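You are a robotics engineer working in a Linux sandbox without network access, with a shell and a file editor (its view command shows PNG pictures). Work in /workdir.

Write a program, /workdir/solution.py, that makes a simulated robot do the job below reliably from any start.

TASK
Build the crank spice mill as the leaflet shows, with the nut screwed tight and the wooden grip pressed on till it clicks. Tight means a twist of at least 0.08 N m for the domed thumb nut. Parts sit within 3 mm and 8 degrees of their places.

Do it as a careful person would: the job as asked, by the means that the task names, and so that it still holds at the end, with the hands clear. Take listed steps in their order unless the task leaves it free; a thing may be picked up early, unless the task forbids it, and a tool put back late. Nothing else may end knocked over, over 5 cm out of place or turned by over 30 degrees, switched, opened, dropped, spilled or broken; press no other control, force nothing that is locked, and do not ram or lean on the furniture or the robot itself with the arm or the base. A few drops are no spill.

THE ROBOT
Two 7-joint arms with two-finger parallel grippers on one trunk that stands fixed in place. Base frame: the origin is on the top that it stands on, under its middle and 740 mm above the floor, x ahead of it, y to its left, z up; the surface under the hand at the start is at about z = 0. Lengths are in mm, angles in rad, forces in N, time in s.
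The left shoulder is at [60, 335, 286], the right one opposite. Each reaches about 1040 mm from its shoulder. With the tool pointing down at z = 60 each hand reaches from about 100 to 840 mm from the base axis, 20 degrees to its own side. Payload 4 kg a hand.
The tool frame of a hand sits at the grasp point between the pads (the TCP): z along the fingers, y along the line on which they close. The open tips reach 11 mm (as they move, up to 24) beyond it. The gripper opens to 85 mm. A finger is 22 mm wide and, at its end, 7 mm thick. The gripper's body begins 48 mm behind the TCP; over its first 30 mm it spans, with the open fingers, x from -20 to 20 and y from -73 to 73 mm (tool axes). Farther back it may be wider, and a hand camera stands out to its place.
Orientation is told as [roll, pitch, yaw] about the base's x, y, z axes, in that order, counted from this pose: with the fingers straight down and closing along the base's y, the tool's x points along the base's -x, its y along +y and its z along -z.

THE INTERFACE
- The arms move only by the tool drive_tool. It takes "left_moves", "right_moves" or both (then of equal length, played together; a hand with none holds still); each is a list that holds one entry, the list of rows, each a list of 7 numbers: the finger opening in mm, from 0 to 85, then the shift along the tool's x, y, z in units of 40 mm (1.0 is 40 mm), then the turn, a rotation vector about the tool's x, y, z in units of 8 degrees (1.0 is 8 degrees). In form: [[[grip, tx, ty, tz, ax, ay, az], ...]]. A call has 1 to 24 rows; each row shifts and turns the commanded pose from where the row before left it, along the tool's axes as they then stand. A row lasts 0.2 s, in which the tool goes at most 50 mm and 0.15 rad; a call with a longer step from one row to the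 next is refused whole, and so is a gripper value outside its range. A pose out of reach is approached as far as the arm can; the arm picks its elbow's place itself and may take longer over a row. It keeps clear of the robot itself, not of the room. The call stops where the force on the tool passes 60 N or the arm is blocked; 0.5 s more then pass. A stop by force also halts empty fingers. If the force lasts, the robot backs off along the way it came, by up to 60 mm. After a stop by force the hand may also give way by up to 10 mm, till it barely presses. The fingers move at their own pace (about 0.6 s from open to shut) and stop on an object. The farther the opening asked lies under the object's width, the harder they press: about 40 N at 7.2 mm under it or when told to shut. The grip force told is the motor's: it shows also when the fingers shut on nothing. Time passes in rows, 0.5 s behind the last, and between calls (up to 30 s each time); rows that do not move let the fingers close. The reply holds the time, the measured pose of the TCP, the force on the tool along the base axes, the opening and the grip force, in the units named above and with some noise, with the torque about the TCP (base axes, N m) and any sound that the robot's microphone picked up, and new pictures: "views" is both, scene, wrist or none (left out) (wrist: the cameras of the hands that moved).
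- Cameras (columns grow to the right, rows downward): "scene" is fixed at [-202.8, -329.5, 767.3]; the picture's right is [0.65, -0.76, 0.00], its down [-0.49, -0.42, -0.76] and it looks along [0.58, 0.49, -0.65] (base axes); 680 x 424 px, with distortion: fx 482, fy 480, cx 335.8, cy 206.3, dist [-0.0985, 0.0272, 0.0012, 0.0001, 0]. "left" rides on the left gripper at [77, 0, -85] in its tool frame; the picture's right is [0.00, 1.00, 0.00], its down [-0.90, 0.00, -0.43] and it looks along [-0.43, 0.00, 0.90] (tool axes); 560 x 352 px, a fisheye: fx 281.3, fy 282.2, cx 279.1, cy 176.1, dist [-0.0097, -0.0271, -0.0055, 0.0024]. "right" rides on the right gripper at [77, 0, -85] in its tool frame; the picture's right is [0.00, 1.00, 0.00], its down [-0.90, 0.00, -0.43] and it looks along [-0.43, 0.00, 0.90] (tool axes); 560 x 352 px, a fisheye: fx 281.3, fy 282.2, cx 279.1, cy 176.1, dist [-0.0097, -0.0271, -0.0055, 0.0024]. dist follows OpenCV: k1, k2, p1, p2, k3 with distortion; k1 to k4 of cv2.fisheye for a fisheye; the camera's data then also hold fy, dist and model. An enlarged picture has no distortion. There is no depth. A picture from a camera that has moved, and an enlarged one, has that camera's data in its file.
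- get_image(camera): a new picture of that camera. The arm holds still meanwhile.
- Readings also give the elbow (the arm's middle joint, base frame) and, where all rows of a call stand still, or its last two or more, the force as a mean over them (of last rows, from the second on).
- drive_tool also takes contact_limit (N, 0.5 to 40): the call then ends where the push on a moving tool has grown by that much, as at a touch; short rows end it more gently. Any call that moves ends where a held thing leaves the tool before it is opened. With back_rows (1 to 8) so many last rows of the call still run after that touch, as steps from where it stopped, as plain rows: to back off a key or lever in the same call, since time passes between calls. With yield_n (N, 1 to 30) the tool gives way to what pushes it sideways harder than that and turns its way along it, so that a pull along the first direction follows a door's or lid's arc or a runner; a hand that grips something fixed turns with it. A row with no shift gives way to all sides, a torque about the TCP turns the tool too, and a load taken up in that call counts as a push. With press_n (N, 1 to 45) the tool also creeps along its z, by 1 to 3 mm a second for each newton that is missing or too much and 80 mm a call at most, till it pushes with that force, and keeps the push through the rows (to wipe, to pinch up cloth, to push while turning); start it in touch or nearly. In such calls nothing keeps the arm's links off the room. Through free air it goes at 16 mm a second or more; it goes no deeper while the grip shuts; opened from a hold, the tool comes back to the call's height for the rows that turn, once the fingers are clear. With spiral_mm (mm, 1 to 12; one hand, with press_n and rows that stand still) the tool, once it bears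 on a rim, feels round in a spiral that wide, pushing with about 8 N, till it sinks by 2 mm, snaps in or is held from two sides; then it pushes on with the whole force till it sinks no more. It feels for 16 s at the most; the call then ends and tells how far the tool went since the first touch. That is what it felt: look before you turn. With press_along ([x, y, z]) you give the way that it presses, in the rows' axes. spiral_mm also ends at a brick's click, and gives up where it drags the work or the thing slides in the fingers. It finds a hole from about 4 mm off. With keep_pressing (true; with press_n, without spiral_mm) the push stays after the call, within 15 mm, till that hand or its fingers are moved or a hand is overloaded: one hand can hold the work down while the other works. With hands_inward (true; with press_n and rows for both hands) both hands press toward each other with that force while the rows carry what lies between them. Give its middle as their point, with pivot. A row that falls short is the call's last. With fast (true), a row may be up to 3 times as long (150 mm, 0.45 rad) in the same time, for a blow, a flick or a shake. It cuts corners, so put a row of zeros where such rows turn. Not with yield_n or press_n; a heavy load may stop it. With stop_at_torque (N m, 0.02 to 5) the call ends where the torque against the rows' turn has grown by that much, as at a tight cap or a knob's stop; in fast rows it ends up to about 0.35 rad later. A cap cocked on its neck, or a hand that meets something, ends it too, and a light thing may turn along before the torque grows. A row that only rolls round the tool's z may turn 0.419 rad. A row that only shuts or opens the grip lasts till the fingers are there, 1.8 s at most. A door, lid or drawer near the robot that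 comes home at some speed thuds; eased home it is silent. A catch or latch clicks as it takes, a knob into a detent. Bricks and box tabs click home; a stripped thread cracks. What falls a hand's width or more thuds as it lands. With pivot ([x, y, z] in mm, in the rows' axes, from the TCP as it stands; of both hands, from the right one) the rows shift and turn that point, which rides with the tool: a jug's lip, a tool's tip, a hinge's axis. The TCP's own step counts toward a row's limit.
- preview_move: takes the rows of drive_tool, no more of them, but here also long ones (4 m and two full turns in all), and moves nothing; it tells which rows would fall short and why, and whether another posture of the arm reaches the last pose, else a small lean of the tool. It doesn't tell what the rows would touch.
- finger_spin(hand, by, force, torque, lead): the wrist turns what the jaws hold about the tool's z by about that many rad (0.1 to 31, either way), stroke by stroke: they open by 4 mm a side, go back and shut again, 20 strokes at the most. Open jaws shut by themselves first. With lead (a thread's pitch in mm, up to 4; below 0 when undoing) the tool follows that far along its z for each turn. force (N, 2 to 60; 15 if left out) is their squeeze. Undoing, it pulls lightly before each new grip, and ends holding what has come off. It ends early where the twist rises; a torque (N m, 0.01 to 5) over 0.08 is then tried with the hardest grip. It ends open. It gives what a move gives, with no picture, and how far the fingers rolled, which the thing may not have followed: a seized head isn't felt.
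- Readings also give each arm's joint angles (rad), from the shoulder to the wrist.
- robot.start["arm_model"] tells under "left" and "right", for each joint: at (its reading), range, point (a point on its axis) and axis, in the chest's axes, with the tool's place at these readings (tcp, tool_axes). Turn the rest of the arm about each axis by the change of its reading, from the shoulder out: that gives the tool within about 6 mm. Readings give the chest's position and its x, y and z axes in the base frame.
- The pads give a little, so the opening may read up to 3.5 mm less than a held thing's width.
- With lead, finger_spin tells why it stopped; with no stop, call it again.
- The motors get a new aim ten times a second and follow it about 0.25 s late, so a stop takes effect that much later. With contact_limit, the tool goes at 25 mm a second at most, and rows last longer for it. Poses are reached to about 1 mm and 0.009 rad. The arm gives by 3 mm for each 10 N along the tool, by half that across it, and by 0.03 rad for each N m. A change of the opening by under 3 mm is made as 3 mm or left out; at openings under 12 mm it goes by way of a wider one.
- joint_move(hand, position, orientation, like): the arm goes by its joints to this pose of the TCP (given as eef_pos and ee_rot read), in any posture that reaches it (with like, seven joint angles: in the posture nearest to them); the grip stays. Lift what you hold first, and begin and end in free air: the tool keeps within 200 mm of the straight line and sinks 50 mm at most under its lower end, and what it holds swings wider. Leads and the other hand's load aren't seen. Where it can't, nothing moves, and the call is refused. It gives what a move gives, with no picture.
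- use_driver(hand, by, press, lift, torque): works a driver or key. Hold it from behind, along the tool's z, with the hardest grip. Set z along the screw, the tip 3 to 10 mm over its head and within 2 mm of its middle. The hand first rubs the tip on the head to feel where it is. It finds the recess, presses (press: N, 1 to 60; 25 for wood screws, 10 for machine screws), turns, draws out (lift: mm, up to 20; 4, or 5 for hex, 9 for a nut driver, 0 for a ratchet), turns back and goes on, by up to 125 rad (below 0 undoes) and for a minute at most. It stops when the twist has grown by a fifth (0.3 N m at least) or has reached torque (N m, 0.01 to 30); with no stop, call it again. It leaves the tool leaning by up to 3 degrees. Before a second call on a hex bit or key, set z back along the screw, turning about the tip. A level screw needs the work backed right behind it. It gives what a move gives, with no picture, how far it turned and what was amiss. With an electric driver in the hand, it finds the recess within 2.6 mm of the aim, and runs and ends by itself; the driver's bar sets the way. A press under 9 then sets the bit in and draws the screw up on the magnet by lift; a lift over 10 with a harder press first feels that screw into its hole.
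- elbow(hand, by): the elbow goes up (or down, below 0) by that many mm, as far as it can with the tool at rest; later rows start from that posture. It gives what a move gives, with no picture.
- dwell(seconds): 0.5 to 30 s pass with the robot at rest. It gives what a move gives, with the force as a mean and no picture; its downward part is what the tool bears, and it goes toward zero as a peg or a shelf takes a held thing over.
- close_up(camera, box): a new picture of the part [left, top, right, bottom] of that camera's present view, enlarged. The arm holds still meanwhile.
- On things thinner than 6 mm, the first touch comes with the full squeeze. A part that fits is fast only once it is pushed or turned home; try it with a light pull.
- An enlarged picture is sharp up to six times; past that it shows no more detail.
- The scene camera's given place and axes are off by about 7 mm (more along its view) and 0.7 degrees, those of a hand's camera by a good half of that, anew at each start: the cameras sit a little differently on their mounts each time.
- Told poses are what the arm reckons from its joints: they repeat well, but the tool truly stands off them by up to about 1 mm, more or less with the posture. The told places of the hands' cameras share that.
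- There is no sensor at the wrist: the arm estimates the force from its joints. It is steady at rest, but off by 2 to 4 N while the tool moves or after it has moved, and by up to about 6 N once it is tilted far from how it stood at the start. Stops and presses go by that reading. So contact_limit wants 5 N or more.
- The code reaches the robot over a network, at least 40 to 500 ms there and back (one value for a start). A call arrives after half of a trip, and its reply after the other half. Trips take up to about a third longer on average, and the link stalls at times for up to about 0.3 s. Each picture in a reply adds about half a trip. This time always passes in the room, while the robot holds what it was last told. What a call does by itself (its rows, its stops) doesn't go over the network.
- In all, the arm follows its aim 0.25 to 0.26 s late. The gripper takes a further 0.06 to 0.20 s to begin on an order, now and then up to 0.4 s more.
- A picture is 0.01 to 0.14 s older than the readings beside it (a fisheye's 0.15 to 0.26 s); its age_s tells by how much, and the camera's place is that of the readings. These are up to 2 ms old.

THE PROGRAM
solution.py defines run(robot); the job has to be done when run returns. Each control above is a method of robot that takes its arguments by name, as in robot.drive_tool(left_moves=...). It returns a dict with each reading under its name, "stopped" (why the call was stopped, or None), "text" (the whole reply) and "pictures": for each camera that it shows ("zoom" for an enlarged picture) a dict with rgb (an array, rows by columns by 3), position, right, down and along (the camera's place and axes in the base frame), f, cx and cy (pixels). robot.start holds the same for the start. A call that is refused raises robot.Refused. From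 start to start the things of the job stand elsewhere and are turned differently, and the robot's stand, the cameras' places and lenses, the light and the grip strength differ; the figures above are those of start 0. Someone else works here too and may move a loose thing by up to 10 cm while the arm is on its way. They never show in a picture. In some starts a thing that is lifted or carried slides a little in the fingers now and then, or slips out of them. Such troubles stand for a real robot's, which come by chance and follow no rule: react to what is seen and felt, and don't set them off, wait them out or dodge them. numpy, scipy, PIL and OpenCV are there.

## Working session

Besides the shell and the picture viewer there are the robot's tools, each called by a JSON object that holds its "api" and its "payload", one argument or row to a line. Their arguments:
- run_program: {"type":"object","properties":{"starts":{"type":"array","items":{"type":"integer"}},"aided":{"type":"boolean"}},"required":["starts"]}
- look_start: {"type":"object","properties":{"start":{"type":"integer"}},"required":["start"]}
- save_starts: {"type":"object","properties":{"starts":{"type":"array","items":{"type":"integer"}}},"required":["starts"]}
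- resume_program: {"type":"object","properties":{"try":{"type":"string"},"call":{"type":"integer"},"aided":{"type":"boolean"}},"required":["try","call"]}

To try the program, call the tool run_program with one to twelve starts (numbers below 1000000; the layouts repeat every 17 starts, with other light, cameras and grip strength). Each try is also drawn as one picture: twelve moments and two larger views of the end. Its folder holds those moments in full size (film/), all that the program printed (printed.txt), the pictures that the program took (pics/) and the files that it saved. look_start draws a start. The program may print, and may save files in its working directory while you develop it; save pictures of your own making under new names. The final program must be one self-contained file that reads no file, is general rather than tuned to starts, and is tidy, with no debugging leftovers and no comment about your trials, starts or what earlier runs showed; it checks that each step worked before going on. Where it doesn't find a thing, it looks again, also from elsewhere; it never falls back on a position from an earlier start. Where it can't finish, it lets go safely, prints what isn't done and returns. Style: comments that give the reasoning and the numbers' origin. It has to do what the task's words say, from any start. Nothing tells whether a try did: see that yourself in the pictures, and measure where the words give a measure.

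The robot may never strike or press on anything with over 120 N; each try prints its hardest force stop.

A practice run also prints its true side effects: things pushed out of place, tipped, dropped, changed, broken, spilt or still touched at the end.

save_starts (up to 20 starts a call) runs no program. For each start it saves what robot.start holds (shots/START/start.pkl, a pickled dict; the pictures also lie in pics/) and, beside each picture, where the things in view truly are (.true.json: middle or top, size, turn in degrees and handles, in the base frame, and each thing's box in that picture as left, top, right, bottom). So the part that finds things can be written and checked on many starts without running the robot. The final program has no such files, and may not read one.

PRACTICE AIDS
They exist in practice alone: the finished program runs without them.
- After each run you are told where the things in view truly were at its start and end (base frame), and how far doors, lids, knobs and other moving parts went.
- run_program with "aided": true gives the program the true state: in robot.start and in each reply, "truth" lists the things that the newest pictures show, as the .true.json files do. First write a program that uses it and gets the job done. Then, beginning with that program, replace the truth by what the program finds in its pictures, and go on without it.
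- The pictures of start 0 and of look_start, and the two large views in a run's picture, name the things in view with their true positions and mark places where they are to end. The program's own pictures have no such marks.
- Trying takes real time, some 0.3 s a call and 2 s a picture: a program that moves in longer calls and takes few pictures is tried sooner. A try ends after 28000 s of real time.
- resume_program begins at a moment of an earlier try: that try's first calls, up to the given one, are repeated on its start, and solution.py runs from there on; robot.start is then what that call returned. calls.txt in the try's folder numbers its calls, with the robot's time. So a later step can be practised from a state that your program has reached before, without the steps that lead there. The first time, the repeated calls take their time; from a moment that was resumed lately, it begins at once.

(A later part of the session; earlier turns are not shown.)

```bash
cd /workdir; cat dev/p9d_builder.py
```

```text
# ======================================================================================
# Building the mill
# ======================================================================================

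# The height of each part's foot on the mill, from the parts' sizes. The nut and the grip
# rest that high before they are driven home.
SEATS = {"ring burr": 68.0, "spindle": 51.0, "hopper": 86.0, "cover": 130.0, "collar": 156.0,
         "setting ring": 168.0, "crank": 178.0, "nut": 192.3, "grip": 185.3}
# The height from which each part is let down: 4 mm over the first thing that it meets.
TIP_HEIGHT = SEATS["spindle"] + SPINDLE_TOP
ENTRIES = dict.fromkeys(SEATS, TIP_HEIGHT + 4) | {"ring burr": 90.0, "spindle": 103.0, "grip": 206.0}
TIGHT_NUT = 187.0  # the height of the nut's foot on the crank
DRAWER_HOME = pose(None, [0, -50, 12])  # in the body's frame
PLINTH_REACH = 88.0  # from the body's axis to a corner of its plinth
FACING = -np.pi / 2  # the body's yaw with its mouth toward the robot
THREAD_PITCH = 0.8  # of M5
NUT_TORQUE = 0.15  # N m; about twice what counts as tight
TRIES = 5  # for each step


def drawer_way(side):
    """The drawer's poses on its way in, in the body's frame. Its play of 1 mm to either side
    is no more than the error of measurement. So it comes down askew over the plinth, puts one
    corner in well clear of the mouth's side, leans on that side (the light body gives way),
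    straightens, and goes in as far as the fingers beside it allow."""
    corner = ((36, -58, 25, 0.15), (36, -56, 13.5, 0.15), (36, -43, 13.5, 0.15),
              (40.5, -43, 13.5, 0.15), (41, -43, 13.5, 0), (40.5, -7, 13.5, 0))
    return [pose(about_z(side * askew), [side * x, y, z]) @ pose(None, [-side * 39, -86, 0])
            for x, y, z, askew in corner]


class Builder(Handler):
    """The leaflet's steps."""

    @property
    def body(self):
        return self.places["body"]

    # ---------------------------------------------------------------- the body

    def stand_body(self):
        """Stand the body with its mouth toward the robot, where the drawer has room."""
        self.locate("body")
        sides = sorted((self.body @ pose(about_z(yaw)) for yaw in circle(4)),
                       key=lambda frame: -frame[0, 1])
        # The side that faces the leaflet can't be seen; it is the one if no other is.
        self.places["body"] = next((side for side in sides[:3] if self.shows_mouth(side)), sides[3])
        self.site, in_the_way = self.choose_site()
        for name in in_the_way:
            self.set_down(self.pick(name, for_use=False))
        if self.site is not self.body:
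            self.slide_body()
            self.locate("body")
            if not self.shows_mouth(self.body):
                raise Trouble("the body's mouth doesn't face the robot")
            distance, angle = gap(self.body, self.site)
            if distance > 8 or angle > 0.1:
                raise Trouble("the body didn't get to its site")

    def choose_site(self):
        """Where to build, and the loose things that lie in the way there. Both hands work
        best about 400 mm ahead of the robot."""
        clouds = {name: carry(frame, SHAPES[name].cloud) for name, frame in self.places.items()
                  if name != "body"} | {"mast": MAST}
        loose = self.loose()

        def weigh(site, turning):
            rooms = {name: self.clearance([RUN_UP], site, cloud) for name, cloud in clouds.items()}
            for name, cloud in clouds.items() if turning else ():
                low = cloud[cloud[:, 2] < 90, :2] - site[:2, 3]
                rooms[name] = min(rooms[name], np.linalg.norm(low, axis=1).min() - PLINTH_REACH)
            in_the_way = [name for name in loose if rooms[name] < 3]
            room = min(room for name, room in rooms.items() if name not in in_the_way)
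            return tightness(room - 3) + len(in_the_way), site, in_the_way

        x, y = self.body[:2, 3]
        if 365 < x < 450 and abs(wrap(heading(self.body[:3, 0]) - FACING)) < 0.35:
            cost, site, in_the_way = weigh(self.body, False)
            if cost < 1:
                return site, in_the_way
        best = np.inf, None, None
        options = itertools.product(range(330, 451, 10), y + np.arange(-80, 81, 8), (0, -0.2, 0.2))
        for cost, place, askew in sorted(
                (np.hypot(ahead - x, aside - y) / 250 + abs(ahead - 400) / 80 + abs(askew),
                 (ahead, aside, 0), askew) for ahead, aside, askew in options):
            if cost < best[0]:
                extra, site, in_the_way = weigh(pose(about_z(FACING + askew), place), True)
                best = min(best, (cost + extra, site, in_the_way), key=cost_of)
        if best[1] is None:
            raise Trouble("there is no room to build")
        return best[1:]

    def slide_body(self):
        """Take the body by its top, slide it to its site and turn it there."""
        start, middle, best = self.body, self.site[:3, 3], (np.inf, None)
        short = wrap(heading(self.site[:3, 0]) - heading(start[:3, 0]))
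        for arm, spin in itertools.product(self.rig.arms, (short, short - np.sign(short) * 2 * np.pi)):
            obstacles = self.obstacles(arm, ["body"])
            way = [start] + [pose(about_z(angle) @ start[:3, :3], middle)
                             for angle in np.linspace(0, spin, int(abs(spin) / 0.15) + 2)]
            for grasp in grasps("body"):
                tools = [frame @ grasp.tool for frame in way]
                cost = max(map(arm.strain, tools)) + 0.15 * abs(spin)
                if cost < best[0]:
                    cost += tightness(min(self.clearance(gripper(54), tool, obstacles)
                                          for tool in tools) - 5)
                    best = min(best, (cost, (arm, grasp, way)), key=cost_of)
        if best[1] is None:
            raise Trouble("no hand can turn the body")
        arm, grasp, way = best[1]
        self.grasp("body", arm, grasp, 54)
        try:
            arm.go(*(frame @ inverse(arm.load.hold) for frame in way[1:]), step=8, turn_step=0.08, rest=2)
        finally:
            self.release(arm)

    # ---------------------------------------------------------------- the hands' roles

    @property
    def driver(self):
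        """The arm that drives the nut: the right one, on whose side the small parts lie, as far
        as it works at ease over the mill. That is up to 565 mm from its shoulder."""
        near = np.hypot(*(self.site[:3, 3] - self.rig.right.shoulder)[:2]) < 565
        return self.rig.right if near else self.rig.left

    @property
    def helper(self):
        return self.rig.other(self.driver)

    def sideways(self, bearing, radius, height, roll=0.0):
        """A level hand that points at the mill's axis; unrolled, its camera is on top."""
        return pose(downward(bearing + np.pi, -np.pi / 2) @ about_z(roll),
                    self.body[:3, 3] + radius * level(bearing) + height * UP)

    def crank_bearing(self):
        """Where the crank has to point for the helping hand to get at it."""
        helper = self.helper
        side = np.sign(helper.shoulder[1]) * np.pi / 2

        def cost(bearing):
            fork = max(helper.strain(self.sideways(bearing, radius, 177)) for radius in (88, 150))
            pliers = min(helper.strain(self.sideways(bearing, 89, 196, roll))
                         for roll in (-np.pi / 2, np.pi / 2))
            return max(fork, pliers) + 0.3 * abs(bearing - side)
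        return min(side + np.arange(-0.3, 0.31, 0.1), key=cost)

    def seating(self, arm, name, hold, width):
        if name == "drawer":
            ways = [[self.body @ stop for stop in drawer_way(side)] for side in (-1, 1)]
        else:
            if name == "nut" and (arm is not self.driver or tilt(hold) < np.pi - 0.06):
                return np.inf, None
            if name == "crank" and abs(hold[1, 1]) < np.cos(0.09):  # held by its pin, or askew
                return np.inf, None
            place = carry(self.places["crank"], PIN) if name == "grip" else self.body[:3, 3]
            ways = [[pose(about_z(yaw), [*place[:2], height])
                     for height in (ENTRIES[name] + 6, SEATS[name])] for yaw in circle(24)]
            if name == "crank":  # the square may stand at any turn; it is turned on afterwards
                ways = [[pose(about_z(self.crank_bearing() + aside), place + height * UP)
                         for aside, height in ((-0.8, ENTRIES[name]), (0.8, ENTRIES[name]), (0, SEATS[name]))]]
        obstacles, best = self.obstacles(arm, [name]), (np.inf, None)
        blocks = gripper(min(WIDE_OPEN, width + 11))
        options = []
        for way in ways:
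            tools = [frame @ inverse(hold) for frame in way]
            options.append((max(map(arm.strain, tools)), abs(arm.posture(tools[0])[0][6]), tools, way))
        for strain, roll, tools, way in sorted(options, key=lambda option: option[:2]):
            cost = strain + 0.05 * roll
            if strain < STRAIN_LIMIT and cost < best[0]:
                cost += tightness(min(self.clearance(blocks, tool, obstacles) for tool in tools))
                best = min(best, (cost, way), key=cost_of)
        return best

    # ---------------------------------------------------------------- the drawer

    def slide_drawer_in(self):
        if "drawer" not in self.built:
            self.enter_drawer()
        if self.sight_drawer() > 1.0:
            self.push_drawer()
            out = self.sight_drawer()
            if out > 1.5:
                raise Trouble(f"the drawer still stands out by {out:.1f} mm")

    def enter_drawer(self):
        arm = self.fetch("drawer")
        load = arm.load
        way = self.seating(arm, "drawer", load.hold, load.width)[1]
        self.travel(arm, way[0] @ inverse(load.hold))
        # The body is too light for a catch to be felt, so look again at the last moment.
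        for _ in range(2):
            load.check()
            before = way[1] @ inverse(load.hold)
            arm.go(before, step=5, rest=1)
        arm.settle(before)
        stops = [arm.aim @ inverse(before) @ stop @ inverse(load.hold) for stop in way[2:]]
        if arm.drive(*np.repeat(stops, 3, axis=0), step=3, turn_step=0.03, contact_limit=TOUCH + 3):
            self.still_held(arm)
            arm.go(shifted(arm.aim, (before - arm.aim)[:3, 3]), step=5)
            raise Trouble("the drawer catches on the body's mouth")
        self.lower(arm, 1.0)
        self.release(arm)
        self.built.append("drawer")

    def sight_drawer(self):
        """Measure how far the drawer stands out of the body. Half in, it may have tipped over
        the plinth's edge as far as its play allows."""
        self.locate("body")
        self.site = self.body
        front = carry(self.body, [0, -80, 32])
        view = self.look(None, front, 75, 200, heading(self.body[:3, 1]), 0.4)
        starts = [self.body @ pose(turn([droop, 0, 0]), [0, -62, 12]) @ pose(None, [0, 12 - out, 0])
                  for out in range(0, 67, 6) for droop in (0, 0.12)[:1 + (out > 30)]]
        found = max((fit(SHAPES["drawer"], start, [view], SLIDE + SWIVEL, 3.0,
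                         [(SHAPES["body"], self.body)], self.body[:3, :3], (2, 20, 0, 0, 0, 0.03))
                     for start in starts), key=share_of)
        if found.share < SIGHTED:
            self.built.remove("drawer")
            raise Trouble("the drawer doesn't show in the body")
        self.places["drawer"] = found.frame
        return -carry(inverse(self.body @ DRAWER_HOME), found.frame[:3, 3])[1]

    def push_drawer(self):
        """Take the drawer by its knob and bring that into line with the mouth, so that it can't
        jam. The body is too light to be felt, so the push goes by measure, 1 mm past home."""
        home, knob = self.body @ DRAWER_HOME, np.array([0, -21, 20])
        start = carry(inverse(home) @ self.places["drawer"], knob)
        # The pads reach 5 mm farther out than the knob, for the palm to clear the body's top.
        offset = np.array([0, -5, tip_reach(KNOB_WIDTH) - 9])
        places = [start + 40 * UP, start, [0, start[1] + 1, knob[2] + 1.5], knob + [0, 1, 1]]

        def cost(option):
            arm, way = option
            obstacles = self.obstacles(arm, ["drawer"])
            return max(arm.strain(tool) + np.linalg.norm(tool[:3, 3] - arm.shoulder) / 1000
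                       + tightness(self.clearance(gripper(32), tool, obstacles)) for tool in way)

        ways = [[home @ pose(downward(yaw), place + offset) for place in places]
                for yaw in (-np.pi / 2, np.pi / 2)]
        arm, (over, there, in_line, end) = min(itertools.product(self.rig.arms, ways), key=cost)
        self.travel(arm, over, 32)
        if arm.drive(there, step=4, contact_limit=TOUCH + 2, rest=1):
            raise Trouble("the fingers met something on their way down to the drawer's knob")
        arm.settle(there, within=0.5)
        arm.jaws(KNOB_WIDTH - 8)
        try:
            if not -3.5 < arm.width - KNOB_WIDTH < 2.5:
                raise Trouble(f"the jaws shut to {arm.width:.1f} mm on the drawer's knob")
            if not arm.drive(in_line, in_line, end, step=3, contact_limit=TOUCH + 6, rest=2):
                arm.settle(end, within=0.4)
        finally:
            arm.jaws(32)
        arm.go(shifted(arm.aim, -15 * home[:3, 1]), step=8)

    # ---------------------------------------------------------------- the stack

    def screens(self, arm, *without):
        """What may hide some of the mill from a hand's camera, as (shape, frame)."""
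        parts = [(SHAPES[name], self.places[name]) for name in self.built if name not in without]
        return parts + [(arm.load.shape, arm.load.frame)] if arm.load else parts

    def sight_body(self, arm):
        """Measure the body with the camera that has just measured the held part."""
        view = arm.zoom(carry(self.body, square(54, 40, 86).corners))
        found = fit(SHAPES["body"], self.body, [view], SLIDE + SWIVEL, 2.0, self.screens(arm),
                    sway=(2, 2, 2, 0.03, 0.03, 0.03))
        if found.share < 0.7 * SIGHTED:
            raise Trouble("the body doesn't show where it stood")
        self.note("body", found.frame)

    def sight_entry(self, arm, seat):
        """Measure what the held part has to go onto. Returns the part's pose over that."""
        name = arm.load.name
        if name in ("ring burr", "spindle", "hopper"):
            self.sight_body(arm)
            place = self.body[:3, 3]
        elif name == "grip":
            view = arm.zoom(ball(carry(self.places["crank"], PIN - 10 * UP), 25))
            found = fit(CRANK_END, self.places["crank"], [view], SLIDE, 2.5, self.screens(arm, "crank"))
            if found.share < SIGHTED:
                raise Trouble("the crank's pin doesn't show where it should")
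            place = carry(found.frame, PIN)
        else:
            view = arm.zoom(ball(carry(self.places["spindle"], 134 * UP), 22))
            tip = fit_tip(self.places["spindle"], view, self.screens(arm, "spindle")).frame
            self.places["spindle"], place = tip, tip[:3, 3]
            if name == "crank":
                yaw = heading(seat[:3, 0])
                seat = pose(about_z(yaw + wrap(heading(tip[:3, 0]) - yaw, np.pi / 2)))
        return pose(seat[:3, :3], [*place[:2], ENTRIES[name]])

    def sink(self, arm, height, step, slack):
        """Lower the held part to a height, give or take the slack. If it catches above that,
        lift it off again."""
        load = arm.load
        for _ in range(3):  # the force reading's wander can pass for a touch, but not each time
            self.lower(arm, load.frame[2, 3] - height + slack - 1.5, step)
            if load.frame[2, 3] < height + slack:
                return
        short = load.frame[2, 3] - SEATS[load.name]
        arm.go(shifted(arm.aim, (ENTRIES[load.name] + 6 - load.frame[2, 3]) * UP), step=8)
        raise Trouble(f"the {load.name} catches {short:.1f} mm over its seat")

    def put_on(self, name):
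        """Bring a part to its seat. Returns the arm, which still holds it."""
        arm = self.fetch(name)
        load = arm.load
        seat = self.seating(arm, name, load.hold, load.width)[1][-1]
        # First wait beyond the place, so that the camera sees that past the part.
        over = pose(seat[:3, :3], [*seat[:2, 3], ENTRIES[name] + 6]) @ inverse(load.hold)
        beyond = {"crank": 16, "hopper": 0, "spindle": 25}.get(name, load.shape.high[0] + 6)
        aside = [-beyond, 0, 0]
        if name == "crank" and load.hold[0, 0] > 0:  # its arm lies between its eye and the camera
            aside = [load.hold[0, 3] - 25, 20, 0]
        self.travel(arm, shifted(over, about_z(heading(over[:3, 0])) @ aside))
        load.check()
        entry = self.sight_entry(arm, seat)
        arm.go(shifted(entry, 6 * UP) @ inverse(load.hold), entry @ inverse(load.hold), step=15, rest=1)
        arm.settle(entry @ inverse(load.hold))
        # The stops on the way, with the step down to each: the hand is set right again
        # wherever a close fit begins.
        axis = pose(entry[:3, :3], self.body[:3, 3])
        stops = {"spindle": [(entry, 64, 3)], "hopper": [(entry, 101, 5)],
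                 "cover": [(entry, 178, 1.5), (axis, 139, 3)], "collar": [(entry, 176, 1.5)],
                 "setting ring": [(entry, 176, 1.5)], "crank": [(entry, 190, 1.5)]}.get(name, [])
        for under, height, step in stops:
            self.sink(arm, height, step, 1.5)
            arm.settle(upright(under, height) @ inverse(load.hold))
        # Nothing that a part could catch on lies less than 6 mm over its seat.
        self.sink(arm, SEATS[name], 0.8 if name == "crank" else 1.2, 3.5)
        if name == "crank":
            self.turn_on_axis(arm, wrap(heading(seat[:3, 0]) - heading(entry[:3, 0])), 1.0)
        return arm

    def turn_on_axis(self, arm, spin, lift=0.0):
        """Turn a held part that sits on the spindle, with that in the middle of its play."""
        held = arm.load.frame
        start = upright(pose(held[:3, :3], self.body[:3, 3]), held[2, 3] + lift)
        way = [start @ pose(about_z(angle)) @ inverse(arm.load.hold)
               for angle in np.linspace(0, spin, int(abs(spin) / 0.1) + 2)]
        arm.go(*way, rest=2)
        arm.settle(way[-1], within=0.5)

    def stack(self, name):
        """Put a part on the mill and let go of it."""
        arm = self.put_on(name)
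        self.release(arm)
        self.places[name] = pose(about_z(heading(self.places[name][:3, 0])),
                                 self.body[:3, 3] + SEATS[name] * UP)
        self.built.append(name)

    # ---------------------------------------------------------------- nut and grip

    def sight_crank(self, arm):
        """Measure where the crank points and how it hangs. Returns its bearing."""
        crank = self.places["crank"]
        middle = carry(crank, [40, 0, 8])
        views = [self.look(arm, middle, 65, 165, arm.easy_yaw(middle) + roll, 0.45) for roll in (-0.7, 0.7)]
        starts = [pose(about_z(heading(crank[:3, 0]) + swing) @ turn([0, droop, 0]), crank[:3, 3])
                  for swing in (0, -0.1, 0.1) for droop in (0.02, 0.15)]
        found = max((fit(SHAPES["crank"], start, views, range(6), 3.0, self.screens(arm, "crank"),
                         sway=(3, 3, 3, 0.1, 0.1, 0.2)) for start in starts), key=share_of)
        if found.share < SIGHTED:
            raise Trouble("the crank doesn't show on the spindle")
        if "grip" in self.built:
            self.places["grip"] = found.frame @ inverse(crank) @ self.places["grip"]
        self.places["crank"] = found.frame
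        return heading(found.frame[:3, 0])

    def screw_nut_on(self):
        """One hand turns the nut, while the other's open fingers keep the crank from turning."""
        driver, helper = self.driver, self.helper
        bearing = self.sight_crank(driver)
        if "nut" in self.built:
            self.take_nut(driver, 0.0)
        else:
            self.put_on("nut")
            self.built.append("nut")
        self.places["nut"], driver.load, driver.needed = driver.load.frame, None, True
        fork, away = (self.sideways(bearing, radius, 177) for radius in (88, 150))
        try:
            self.travel(helper, away, 40)
            helper.go(fork, step=10, rest=1)
            helper.settle(fork, within=0.5)
            helper.jaws(17)
            tight = self.tighten(driver)
        finally:
            driver.jaws(PINCHES["nut"][0] + 11)
        driver.go(shifted(driver.aim, 35 * UP), step=10)
        driver.needed = False
        helper.jaws(40)
        helper.go(away, step=10)
        if not tight:
            raise Trouble("the nut turns without getting tight")
        self.places["nut"] = pose(None, self.body[:3, 3] + TIGHT_NUT * UP)
        self.sight_crank(driver)

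    def tighten(self, arm):
        """Spin the nut down. True once it has stood the torque twice running."""
        rolled, stops = 0.0, 0
        while stops < 2 and rolled < 70:  # 5.3 mm of thread take about 42 rad
            reply = self.rig.call("finger_spin", hand=arm.side, by=1.0 if stops else 12.0,
                                  force=15, torque=NUT_TORQUE, lead=THREAD_PITCH)
            rolled += max(1.0, reply["fingers rolled"])
            stops = stops + 1 if "torque" in (reply["stopped"] or "") else 0
            arm.aim, arm.opening = arm.pose, arm.width
            on_axis = [*self.body[:2, 3], arm.aim[2, 3]]
            arm.settle(pose(downward(heading(-arm.aim[:3, 0])), on_axis), within=0.5)
        return stops == 2

    def take_nut(self, arm, spin):
        """Grip the nut on the spindle from above, with room in the wrist for a turn."""
        width, height = PINCHES["nut"]
        self.places["nut"] = pose(None, self.places["nut"][:3, 3])
        yaw = arm.easy_yaw(self.body[:3, 3]) - spin / 2
        self.grasp("nut", arm, pinch(height * UP, yaw, 0.0, width), width + 15)

    def press_grip_on(self):
        """Set the grip on the pin. Pressing on it would bend the crank and tip the mill, so
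        the helping hand then squeezes grip and crank together, like pliers."""
        self.rig.heard = ""
        if "grip" not in self.built:
            self.release(self.put_on("grip"))
            self.built.append("grip")
        helper = self.helper
        bearing = heading(self.places["grip"][:3, 3] - self.body[:3, 3])
        middle = self.places["grip"][2, 3] + (33 - 7) / 2  # from the crank's underside to the grip's top
        roll = min((-np.pi / 2, np.pi / 2),
                   key=lambda roll: helper.strain(self.sideways(bearing, 89, middle, roll)))
        upright, away, pliers = (self.sideways(bearing, radius, middle, angle)
                                 for radius, angle in ((150, 0), (150, roll), (89, roll)))
        self.travel(helper, upright, 66)
        helper.go(away, rest=1)
        helper.settle(away, within=0.6)
        met = helper.drive(helper.aim @ inverse(away) @ pliers, step=5, contact_limit=TOUCH + 2, rest=1)
        if not met:
            helper.settle(pliers, within=0.6)
            helper.jaws(0)
            helper.drive(helper.aim, rest=5)
            helper.jaws(66)
        helper.go(away, step=10)
        helper.go(upright)
        if not self.rig.heard:
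            raise Trouble("the grip didn't click")

    def point_crank(self):
        """Turn the crank by the nut, the way that tightens it, to where the leaflet shows it,
        and set the spindle in the middle of its play."""
        arm = self.driver
        spin = wrap(heading(self.body[:3, 0]) - self.sight_crank(arm) + np.pi - 0.3) - np.pi + 0.3
        self.take_nut(arm, spin)
        held = arm.load.frame
        self.turn_on_axis(arm, spin)
        for name in ("crank", "grip"):
            self.places[name] = arm.load.frame @ inverse(held) @ self.places[name]
        self.release(arm)
        off = wrap(self.sight_crank(arm) - heading(self.body[:3, 0]))
        if abs(off) > 0.06:
            raise Trouble(f"the crank points {np.degrees(off):.0f} degrees aside")

    # ---------------------------------------------------------------- the whole job

    def attempt(self, step):
        """Try a step till it works. True if it did."""
        self.tried.clear()
        for count in range(TRIES):
            try:
                if count:
                    self.recover()
                for arm in self.rig.arms:  # a hold that has failed twice is given up
                    if count == 2 and arm.load and arm.load.name != "spindle":
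                        self.set_down(arm)
                step()
                return True
            except Trouble as trouble:
                print(f"trouble: {trouble}")
        return False

    def build(self):
        """Returns the steps that aren't done."""
        steps = {"look over the bench": self.survey, "stand the body ready": self.stand_body,
                 "slide the drawer in": self.slide_drawer_in}
        for name in list(SEATS)[:-2]:
            steps[f"put the {name} on"] = functools.partial(self.stack, name)
        steps |= {"screw the nut tight": self.screw_nut_on, "press the grip on": self.press_grip_on,
                  "point the crank": self.point_crank}
        undone = list(steps)
        while undone and self.attempt(steps[undone[0]]):
            print(f"done: {undone.pop(0)}")
        return undone

    def let_go(self, arm):
        """Set down what a hand holds: on a free place, or else on whatever lies under it."""
        if arm.load and not self.attempt(lambda: arm.load and self.set_down(arm)) and arm.load:
            self.lower(arm, arm.load.frame[2, 3])
            self.release(arm)

    def finish(self, complete):
        """Leave the hands empty and clear of the work."""
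        if not complete:
            self.attempt(self.recover)
            for arm in self.rig.arms:
                self.attempt(functools.partial(self.let_go, arm))
        for arm in self.parks:
            self.attempt(functools.partial(self.park, arm))


def run(robot):
    builder = Builder(robot)
    undone = builder.build()
    builder.finish(complete=not undone)
    print("not done: " + "; ".join(undone) if undone else "the mill is built")
```

```bash
cd /workdir; cat dev/p1_frames.py dev/p2_view.py dev/p6_arm.py
```

```text
import collections
import functools
import itertools

import cv2
import numpy as np
from scipy.optimize import least_squares
from scipy.spatial.transform import Rotation

# ======================================================================================
# Frames. A pose is a 4 x 4 matrix; lengths are in mm and angles in rad.
# ======================================================================================

UP = np.array([0.0, 0.0, 1.0])
FINGERS_DOWN = np.diag([-1.0, 1.0, -1.0])  # the tool's axes at roll = pitch = yaw = 0


class Trouble(Exception):
    """A step didn't work out. The text says what was seen or felt."""


def pose(rotation=None, place=(0, 0, 0)):
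    matrix = np.eye(4)
    if rotation is not None:
        matrix[:3, :3] = rotation
    matrix[:3, 3] = place
    return matrix


def inverse(frame):
    return pose(frame[:3, :3].T, -frame[:3, :3].T @ frame[:3, 3])


def carry(frame, points):
    """Points given in a frame, told in that frame's parent."""
    return np.asarray(points, float) @ frame[:3, :3].T + frame[:3, 3]


def shifted(frame, by):
    return pose(frame[:3, :3], frame[:3, 3] + by)


def turn(vector):
    return Rotation.from_rotvec(np.array(vector, float)).as_matrix()


def turn_vector(rotation):
    return Rotation.from_matrix(rotation).as_rotvec()


def about_z(angle):
    return turn([0, 0, angle])


def unit(vectors):
    vectors = np.asarray(vectors, float)
    return vectors / (np.linalg.norm(vectors, axis=-1, keepdims=True) + 1e-12)


def wrap(angle, period=2 * np.pi):
    return (angle + period / 2) % period - period / 2


def heading(vector):
    return np.arctan2(vector[1], vector[0])


def level(angle):
    """The level unit vector with that heading."""
    return np.array([np.cos(angle), np.sin(angle), 0.0])


def angle_between(a, b):
    return np.arctan2(np.linalg.norm(np.cross(a, b)), np.dot(a, b))


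def angle_about(axis, a, b):
    """The signed angle from direction a to direction b, both square to the axis."""
    return np.arctan2(np.cross(a, b) @ axis, np.dot(a, b))


def turn_onto(a, b):
    """The shortest turn that takes direction a to direction b."""
    return turn(unit(np.cross(a, b)) * angle_between(a, b))


def downward(yaw, lean=0.0):
    """Tool axes with the fingers down, then leant about the line on which they close.
    A lean below 0 swings the fingertips ahead, away from the camera's side."""
    return about_z(yaw) @ turn([0, lean, 0]) @ FINGERS_DOWN


def blend(a, b, share):
    between = turn_vector(a[:3, :3].T @ b[:3, :3])
    return pose(a[:3, :3] @ turn(share * between), a[:3, 3] + share * (b[:3, 3] - a[:3, 3]))


def circle(count):
    return np.arange(count) * 2 * np.pi / count


def ball(centre, radius):
    """Six points that span a ball."""
    return centre + radius * np.vstack([np.eye(3), -np.eye(3)])


def upright(frame, height):
    """The level frame over the same spot and with the same heading, at that height."""
    return pose(about_z(heading(frame[:3, 0])), [*frame[:2, 3], height])


def tilt(frame):
    return angle_between(frame[:3, 2], UP)


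def gap(a, b):
    """How far two poses are apart, as (mm, rad)."""
    return (np.linalg.norm(a[:3, 3] - b[:3, 3]),
            np.linalg.norm(turn_vector(a[:3, :3].T @ b[:3, :3])))


# ======================================================================================
# Pictures
# ======================================================================================

def told_camera(picture):
    axes = np.stack([picture["right"], picture["down"], picture["along"]], axis=1)
    return pose(Rotation.from_matrix(axes).as_matrix(), picture["position"])


class View:
    """A picture with its lens and its place. A hand camera's place is reckoned from the
    tool's pose and the arm's mount, so that a later calibration improves old views too."""

    def __init__(self, picture, arm=None):
        self.rgb = np.ascontiguousarray(picture["rgb"])
        self.focal = np.array([picture["f"], picture.get("fy", picture["f"])], float)
        self.centre = np.array([picture["cx"], picture["cy"]], float)
        self.lens = picture.get("model")
        self.dist = picture.get("dist")
        self.size = np.array(self.rgb.shape[1::-1])
        self.told = told_camera(picture)
        self.arm = arm
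        self.tool = arm.pose if arm else None
        self.opening = arm.width if arm else None

    @property
    def camera(self):
        return self.tool @ self.arm.mount if self.arm else self.told

    def project(self, points):
        """Pixels of points of the base frame."""
        return self.pixels(carry(inverse(self.camera), points))

    def pixels(self, points):
        """Pixels of points of the camera's frame, by OpenCV's lens models."""
        across, depth = points[..., :2], points[..., 2:]
        if self.lens == "fisheye":
            radius = np.linalg.norm(across, axis=-1, keepdims=True) + 1e-9
            angle = np.minimum(np.arctan2(radius, depth), 1.5)
            flat = across / radius * angle * np.polyval([*self.dist[::-1], 1], angle ** 2)
        else:
            flat = across / np.maximum(depth, 1e-3)
            if self.lens:
                k1, k2, p1, p2, k3 = self.dist
                x, y = flat[..., :1], flat[..., 1:]
                r2 = x * x + y * y
                skew = np.concatenate([2 * p1 * x * y + p2 * (r2 + 2 * x * x),
                                       2 * p2 * x * y + p1 * (r2 + 2 * y * y)], axis=-1)
                flat = flat * np.polyval([k3, k2, k1, 1], r2) + skew
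        return flat * self.focal + self.centre

    def rays(self, pixels):
        """Unit rays in the camera's frame, for a fisheye or an enlarged picture."""
        flat = (np.asarray(pixels, float) - self.centre) / self.focal
        if self.lens != "fisheye":
            return unit(np.concatenate([flat, np.ones_like(flat[..., :1])], axis=-1))
        radius = angle = np.linalg.norm(flat, axis=-1, keepdims=True) + 1e-9
        for _ in range(10):
            angle = radius / np.polyval([*self.dist[::-1], 1], angle ** 2)
        return np.concatenate([flat / radius * np.sin(angle), np.cos(angle)], axis=-1)

    def shows(self, pixels, margin=2):
        inside = np.all((pixels >= margin) & (pixels <= self.size - 1 - margin), axis=-1)
        if self.lens == "fisheye":  # its corners are black beyond about 1 rad off the axis
            inside &= np.linalg.norm((pixels - self.centre) / self.focal, axis=-1) < 0.97
        return inside


def sample(image, pixels):
    """An image's values at an array of pixel places with two leading axes."""
    pixels = pixels.astype(np.float32)
    return cv2.remap(image, pixels[..., 0], pixels[..., 1], cv2.INTER_LINEAR,
                     borderMode=cv2.BORDER_REPLICATE)


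# ======================================================================================
# Arms
# ======================================================================================

ROW_MM, ROW_RAD = 40.0, np.radians(8)  # the units of a row of drive_tool
MOST_ROWS = 24
UPPER_ARM, FOREARM, HAND = 421.0, 314.0, 310.0  # between the joints' points in arm_model
NOMINAL_MOUNT = pose(np.array([[0, -0.9024, -0.431], [1, 0, 0], [0, -0.431, 0.9024]]),
                     [77, 0, -85])
WIDE_OPEN = 85.0
OUT_OF_REACH = "out of reach"  # the words of a reply in which a row fell short


class Rig:
    """The robot with its latest readings."""

    def __init__(self, robot):
        self.robot = robot
        self.reading = robot.start
        self.left, self.right = Arm(self, "left"), Arm(self, "right")
        self.arms = (self.left, self.right)
        self.heard = ""  # what the microphone picked up since this was last cleared

    def call(self, control, **arguments):
        try:
            self.reading = getattr(self.robot, control)(**arguments)
        except self.robot.Refused as refusal:
            raise Trouble(f"{control} was refused: {refusal}") from refusal
        self.heard += "".join(line for line in self.reading["text"].splitlines()
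                              if line.startswith("heard"))
        return self.reading

    def other(self, arm):
        return self.right if arm is self.left else self.left


class Arm:
    """One arm, its gripper and its camera."""

    def __init__(self, rig, side):
        self.rig, self.side = rig, side
        model = rig.robot.start["arm_model"][side]
        self.shoulder = np.add(rig.reading["chest position"], [*model["point"][0][:2], 0])
        # The left arm's turning joints count the other way round.
        self.mirror = np.where(np.arange(7) % 2, 1.0, np.sign(model["axis"][0][2]))
        self.mount = NOMINAL_MOUNT  # the camera in the tool's frame
        self.aim = self.pose  # rows count from the commanded pose, so it is kept track of
        self.opening = min(WIDE_OPEN, self.width)
        self.load = None  # what it holds
        self.needed = False  # whether it has to stay where it is

    def read(self, name):
        return np.array(self.rig.reading[f"{self.side}_{name}"], float)

    @property
    def pose(self):
        axes = Rotation.from_euler("xyz", self.read("ee_rot")).as_matrix() @ FINGERS_DOWN
        return pose(axes, self.read("eef_pos"))

    @property
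    def width(self):
        return float(self.read("grip_width"))

    # ---------------------------------------------------------------- reach

    def posture(self, tool):
        """The joint angles for a tool pose with the elbow straight up, as the right arm
        counts them, and the distance from shoulder to wrist. The last angle, the roll, is 0
        with the camera on the side away from the shoulder."""
        fingers = tool[:3, 2]
        span = tool[:3, 3] - HAND * fingers - self.shoulder
        stretch = np.linalg.norm(span)
        at_wrist, at_shoulder = (
            np.arccos(np.clip((stretch ** 2 + a ** 2 - b ** 2) / (2 * stretch * a), -1, 1))
            for a, b in ((FOREARM, UPPER_ARM), (UPPER_ARM, FOREARM)))
        sideways = level(heading(span) + np.pi / 2)
        forearm = turn(sideways * at_wrist) @ unit(span)
        hinge = unit(np.cross(forearm, fingers))
        # A wrist that is nearly straight bends back sooner than the forearm turns right round.
        if hinge @ sideways < -0.6 * min(1.0, angle_between(forearm, fingers)):
            hinge = -hinge
        return np.array([heading(span), angle_between(UP, span) - at_shoulder, 0.0,
                         at_wrist + at_shoulder, angle_about(-forearm, sideways, hinge),
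                         angle_about(hinge, forearm, fingers),
                         angle_about(-fingers, -hinge, tool[:3, 1])]), stretch

    def strain(self, tool):
        """0 well inside the joints' ranges, 1 or more at their ends. The elbow's range gives
        stretches of 244 to 735 mm; the wrist bends by 2.04 and rolls by 3.05 rad. An upper arm
        that leans back may meet the scene camera, or come forward again turned over; and the
        arms meet when one is 110 mm from the other's shoulder."""
        joints, stretch = self.posture(tool)
        ends = carry(tool, [0 * UP, -HAND * UP]) - self.shoulder * [1, -1, 1]
        return max(0.0, (310 - stretch) / 55, (stretch - 670) / 57, (abs(joints[5]) - 1.6) / 0.4,
                   (abs(joints[6]) - 2.1) / 0.7, (0.2 - joints[1]) / 0.2,
                   (210 - np.hypot(*ends.T[:2]).min()) / 70)

    def effort(self, tool):
        """The strain, with a leaning to near poses: far ones leave few routes to them."""
        distance = np.hypot(*(tool[:3, 3] - self.shoulder)[:2])
        return self.strain(tool) + distance / 1000 + max(0, distance - 600) / 150

    def route_strain(self, route, roll):
        """The strain along a route. The roll is counted on from that at its start, as the
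        wrist can't pass from one end of its range to the other."""
        strains = list(map(self.strain, route))
        rolls = np.abs(np.unwrap([roll, *(self.posture(tool)[0][6] for tool in route)]))
        return (max(0.3, *strains) + 0.3 * np.mean(strains)
                + 5 * max(0, rolls.max() - 3.0, max(strains) - 0.9))

    def routes(self, start, goal):
        """Lists of poses from start to goal: straight or round the shoulder, with the hand
        turning either way."""
        a, b = start[:3, 3] - self.shoulder, goal[:3, 3] - self.shoulder
        short = wrap(heading(goal[:3, 1]) - heading(start[:3, 1]))
        for spin in (short, short - np.copysign(2 * np.pi, short)):
            unspun = pose(about_z(-spin) @ goal[:3, :3], goal[:3, 3])
            distance, angle = gap(start, unspun)
            shares = np.linspace(0, 1, int(max(distance / 30, (angle + abs(spin)) / 0.2)) + 2)[1:]
            for bow in (0.0, 0.5, 1.0):
                route = []
                for share in shares:
                    straight = blend(start, unspun, share)
                    radius = (1 - share) * np.hypot(*a[:2]) + share * np.hypot(*b[:2])
                    arc = radius * level(heading(a) + share * wrap(heading(b) - heading(a)))
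                    aside = (self.shoulder + arc - straight[:3, 3]) * [1, 1, 0]
                    route.append(pose(about_z(share * spin) @ straight[:3, :3],
                                      straight[:3, 3] + bow * aside))
                yield route

    # ---------------------------------------------------------------- moves

    def rows_to(self, goals, step, turn_step):
        """Rows, and the pose after each, that lead through the goals in straight lines."""
        rows, here = [], self.aim
        for goal in goals:
            distance, angle = gap(here, goal)
            count = int(max(1, np.ceil(distance / step), np.ceil(angle / turn_step)))
            start = here
            for k in range(1, count + 1):
                there = blend(start, goal, k / count)
                change = inverse(here) @ there
                numbers = [self.opening, *change[:3, 3] / ROW_MM,
                           *turn_vector(change[:3, :3]) / ROW_RAD]
                rows.append(([float(number) for number in numbers], there))
                here = there
        return rows

    def drive(self, *goals, step=35.0, turn_step=0.13, rest=0, **options):
        """Go through the goals; `rest` rows more let the arm come to a stand. Returns why
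        the move was stopped, or None."""
        rows = self.rows_to(list(goals) + [goals[-1]] * rest, step, turn_step)
        for first in range(0, len(rows), MOST_ROWS):
            part = rows[first:first + MOST_ROWS]
            moves = {f"{self.side}_moves": [[row for row, _ in part]]}
            reply = self.rig.call("drive_tool", **moves, **options)
            stopped = reply["stopped"] or (OUT_OF_REACH if OUT_OF_REACH in reply["text"] else None)
            self.aim = part[-1][1]
            if stopped:
                self.aim = self.pose
                return stopped
        return None

    def go(self, *goals, **options):
        """A move through free air, which has to arrive."""
        self.arrived(goals[-1], self.drive(*goals, **options))

    def arrived(self, goal, stopped):
        for _ in range(2):
            distance, angle = gap(self.pose, goal)
            if distance < 9 and angle < 0.06 and stopped in (None, OUT_OF_REACH):
                return
            stopped = stopped or self.drive(goal, rest=3)  # it may only be lagging
        self.aim = self.pose
        raise Trouble(f"the {self.side} hand fell {distance:.0f} mm and {angle:.2f} rad short"
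                      f" ({stopped or 'no reason given'})")

    def settle(self, goal, within=0.25, tries=5):
        """The joints stick by up to 1 mm; the readings show that, so aim off against it."""
        for _ in range(tries):
            distance, angle = gap(self.pose, goal)
            if distance < within and angle < 0.006:
                return
            here = self.pose
            axes = blend(pose(), pose(goal[:3, :3] @ here[:3, :3].T), 0.7)[:3, :3]
            self.drive(pose(axes @ self.aim[:3, :3],
                            self.aim[:3, 3] + 0.7 * (goal[:3, 3] - here[:3, 3])), rest=1)

    def swing(self, goal):
        """Go by the joints, and arrive with the elbow straight up."""
        like = self.posture(goal)[0] * self.mirror
        angles = Rotation.from_matrix(goal[:3, :3] @ FINGERS_DOWN).as_euler("xyz")
        stopped = self.rig.call("joint_move", hand=self.side, position=goal[:3, 3].tolist(),
                                orientation=angles.tolist(), like=like.tolist())["stopped"]
        self.aim = goal
        self.arrived(goal, stopped)

    def turned_over(self):
        """Whether the shoulder or the wrist is in another posture than the reckoned one."""
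        strays = self.read("joint angles") * self.mirror - self.posture(self.pose)[0]
        return max(abs(strays[0]), abs(strays[4])) > np.pi / 2

    def hanging(self, bearing, radius, height):
        """The pose with the fingers down and the wrist unrolled, told from the shoulder."""
        return pose(downward(bearing + np.pi),
                    self.shoulder * [1, 1, 0] + radius * level(bearing) + height * UP)

    def raise_elbow(self):
        """The reach is reckoned for an elbow straight up, but it drifts aside in long moves."""
        joints = self.read("joint angles")
        if abs(joints[2] * np.sin(joints[1])) > 0.25:
            self.rig.call("elbow", hand=self.side, by=300)

    def jaws(self, opening):
        self.opening = float(np.clip(opening, 0, WIDE_OPEN))
        self.drive(self.aim)

    # ---------------------------------------------------------------- looks

    def snap(self):
        return View(self.rig.robot.get_image(camera=self.side)["pictures"][self.side], self)

    def zoom(self, points):
        """An enlarged picture of the patch that holds these points."""
        whole = View(self.rig.robot.start["pictures"][self.side], self)
        pixels = whole.project(points)
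        low, high = pixels.min(axis=0), pixels.max(axis=0)
        half = max(np.max(high - low) / 2, 32)  # a smaller patch would show no more detail
        corners = np.clip((low + high) / 2 + [[-half], [half]], 0, whole.size)
        if np.min(corners[1] - corners[0]) < 24:
            return self.snap()
        box = np.round(corners).astype(int).ravel().tolist()
        return View(self.rig.robot.close_up(camera=self.side, box=box)["pictures"]["zoom"], self)

    def looking_at(self, point, height, yaw, slant, lean):
        """The tool pose from which the camera sees a point from that height above it, along a
        line that is `slant` off the vertical."""
        axes = downward(yaw, lean)
        eye = point + height * (UP - np.tan(slant) * level(yaw))
        return pose(axes, eye - axes @ self.mount[:3, 3])

    def easy_yaw(self, point):
        """The yaw at which the wrist is in the middle of its roll over a point."""
        return heading(self.shoulder - point)
```

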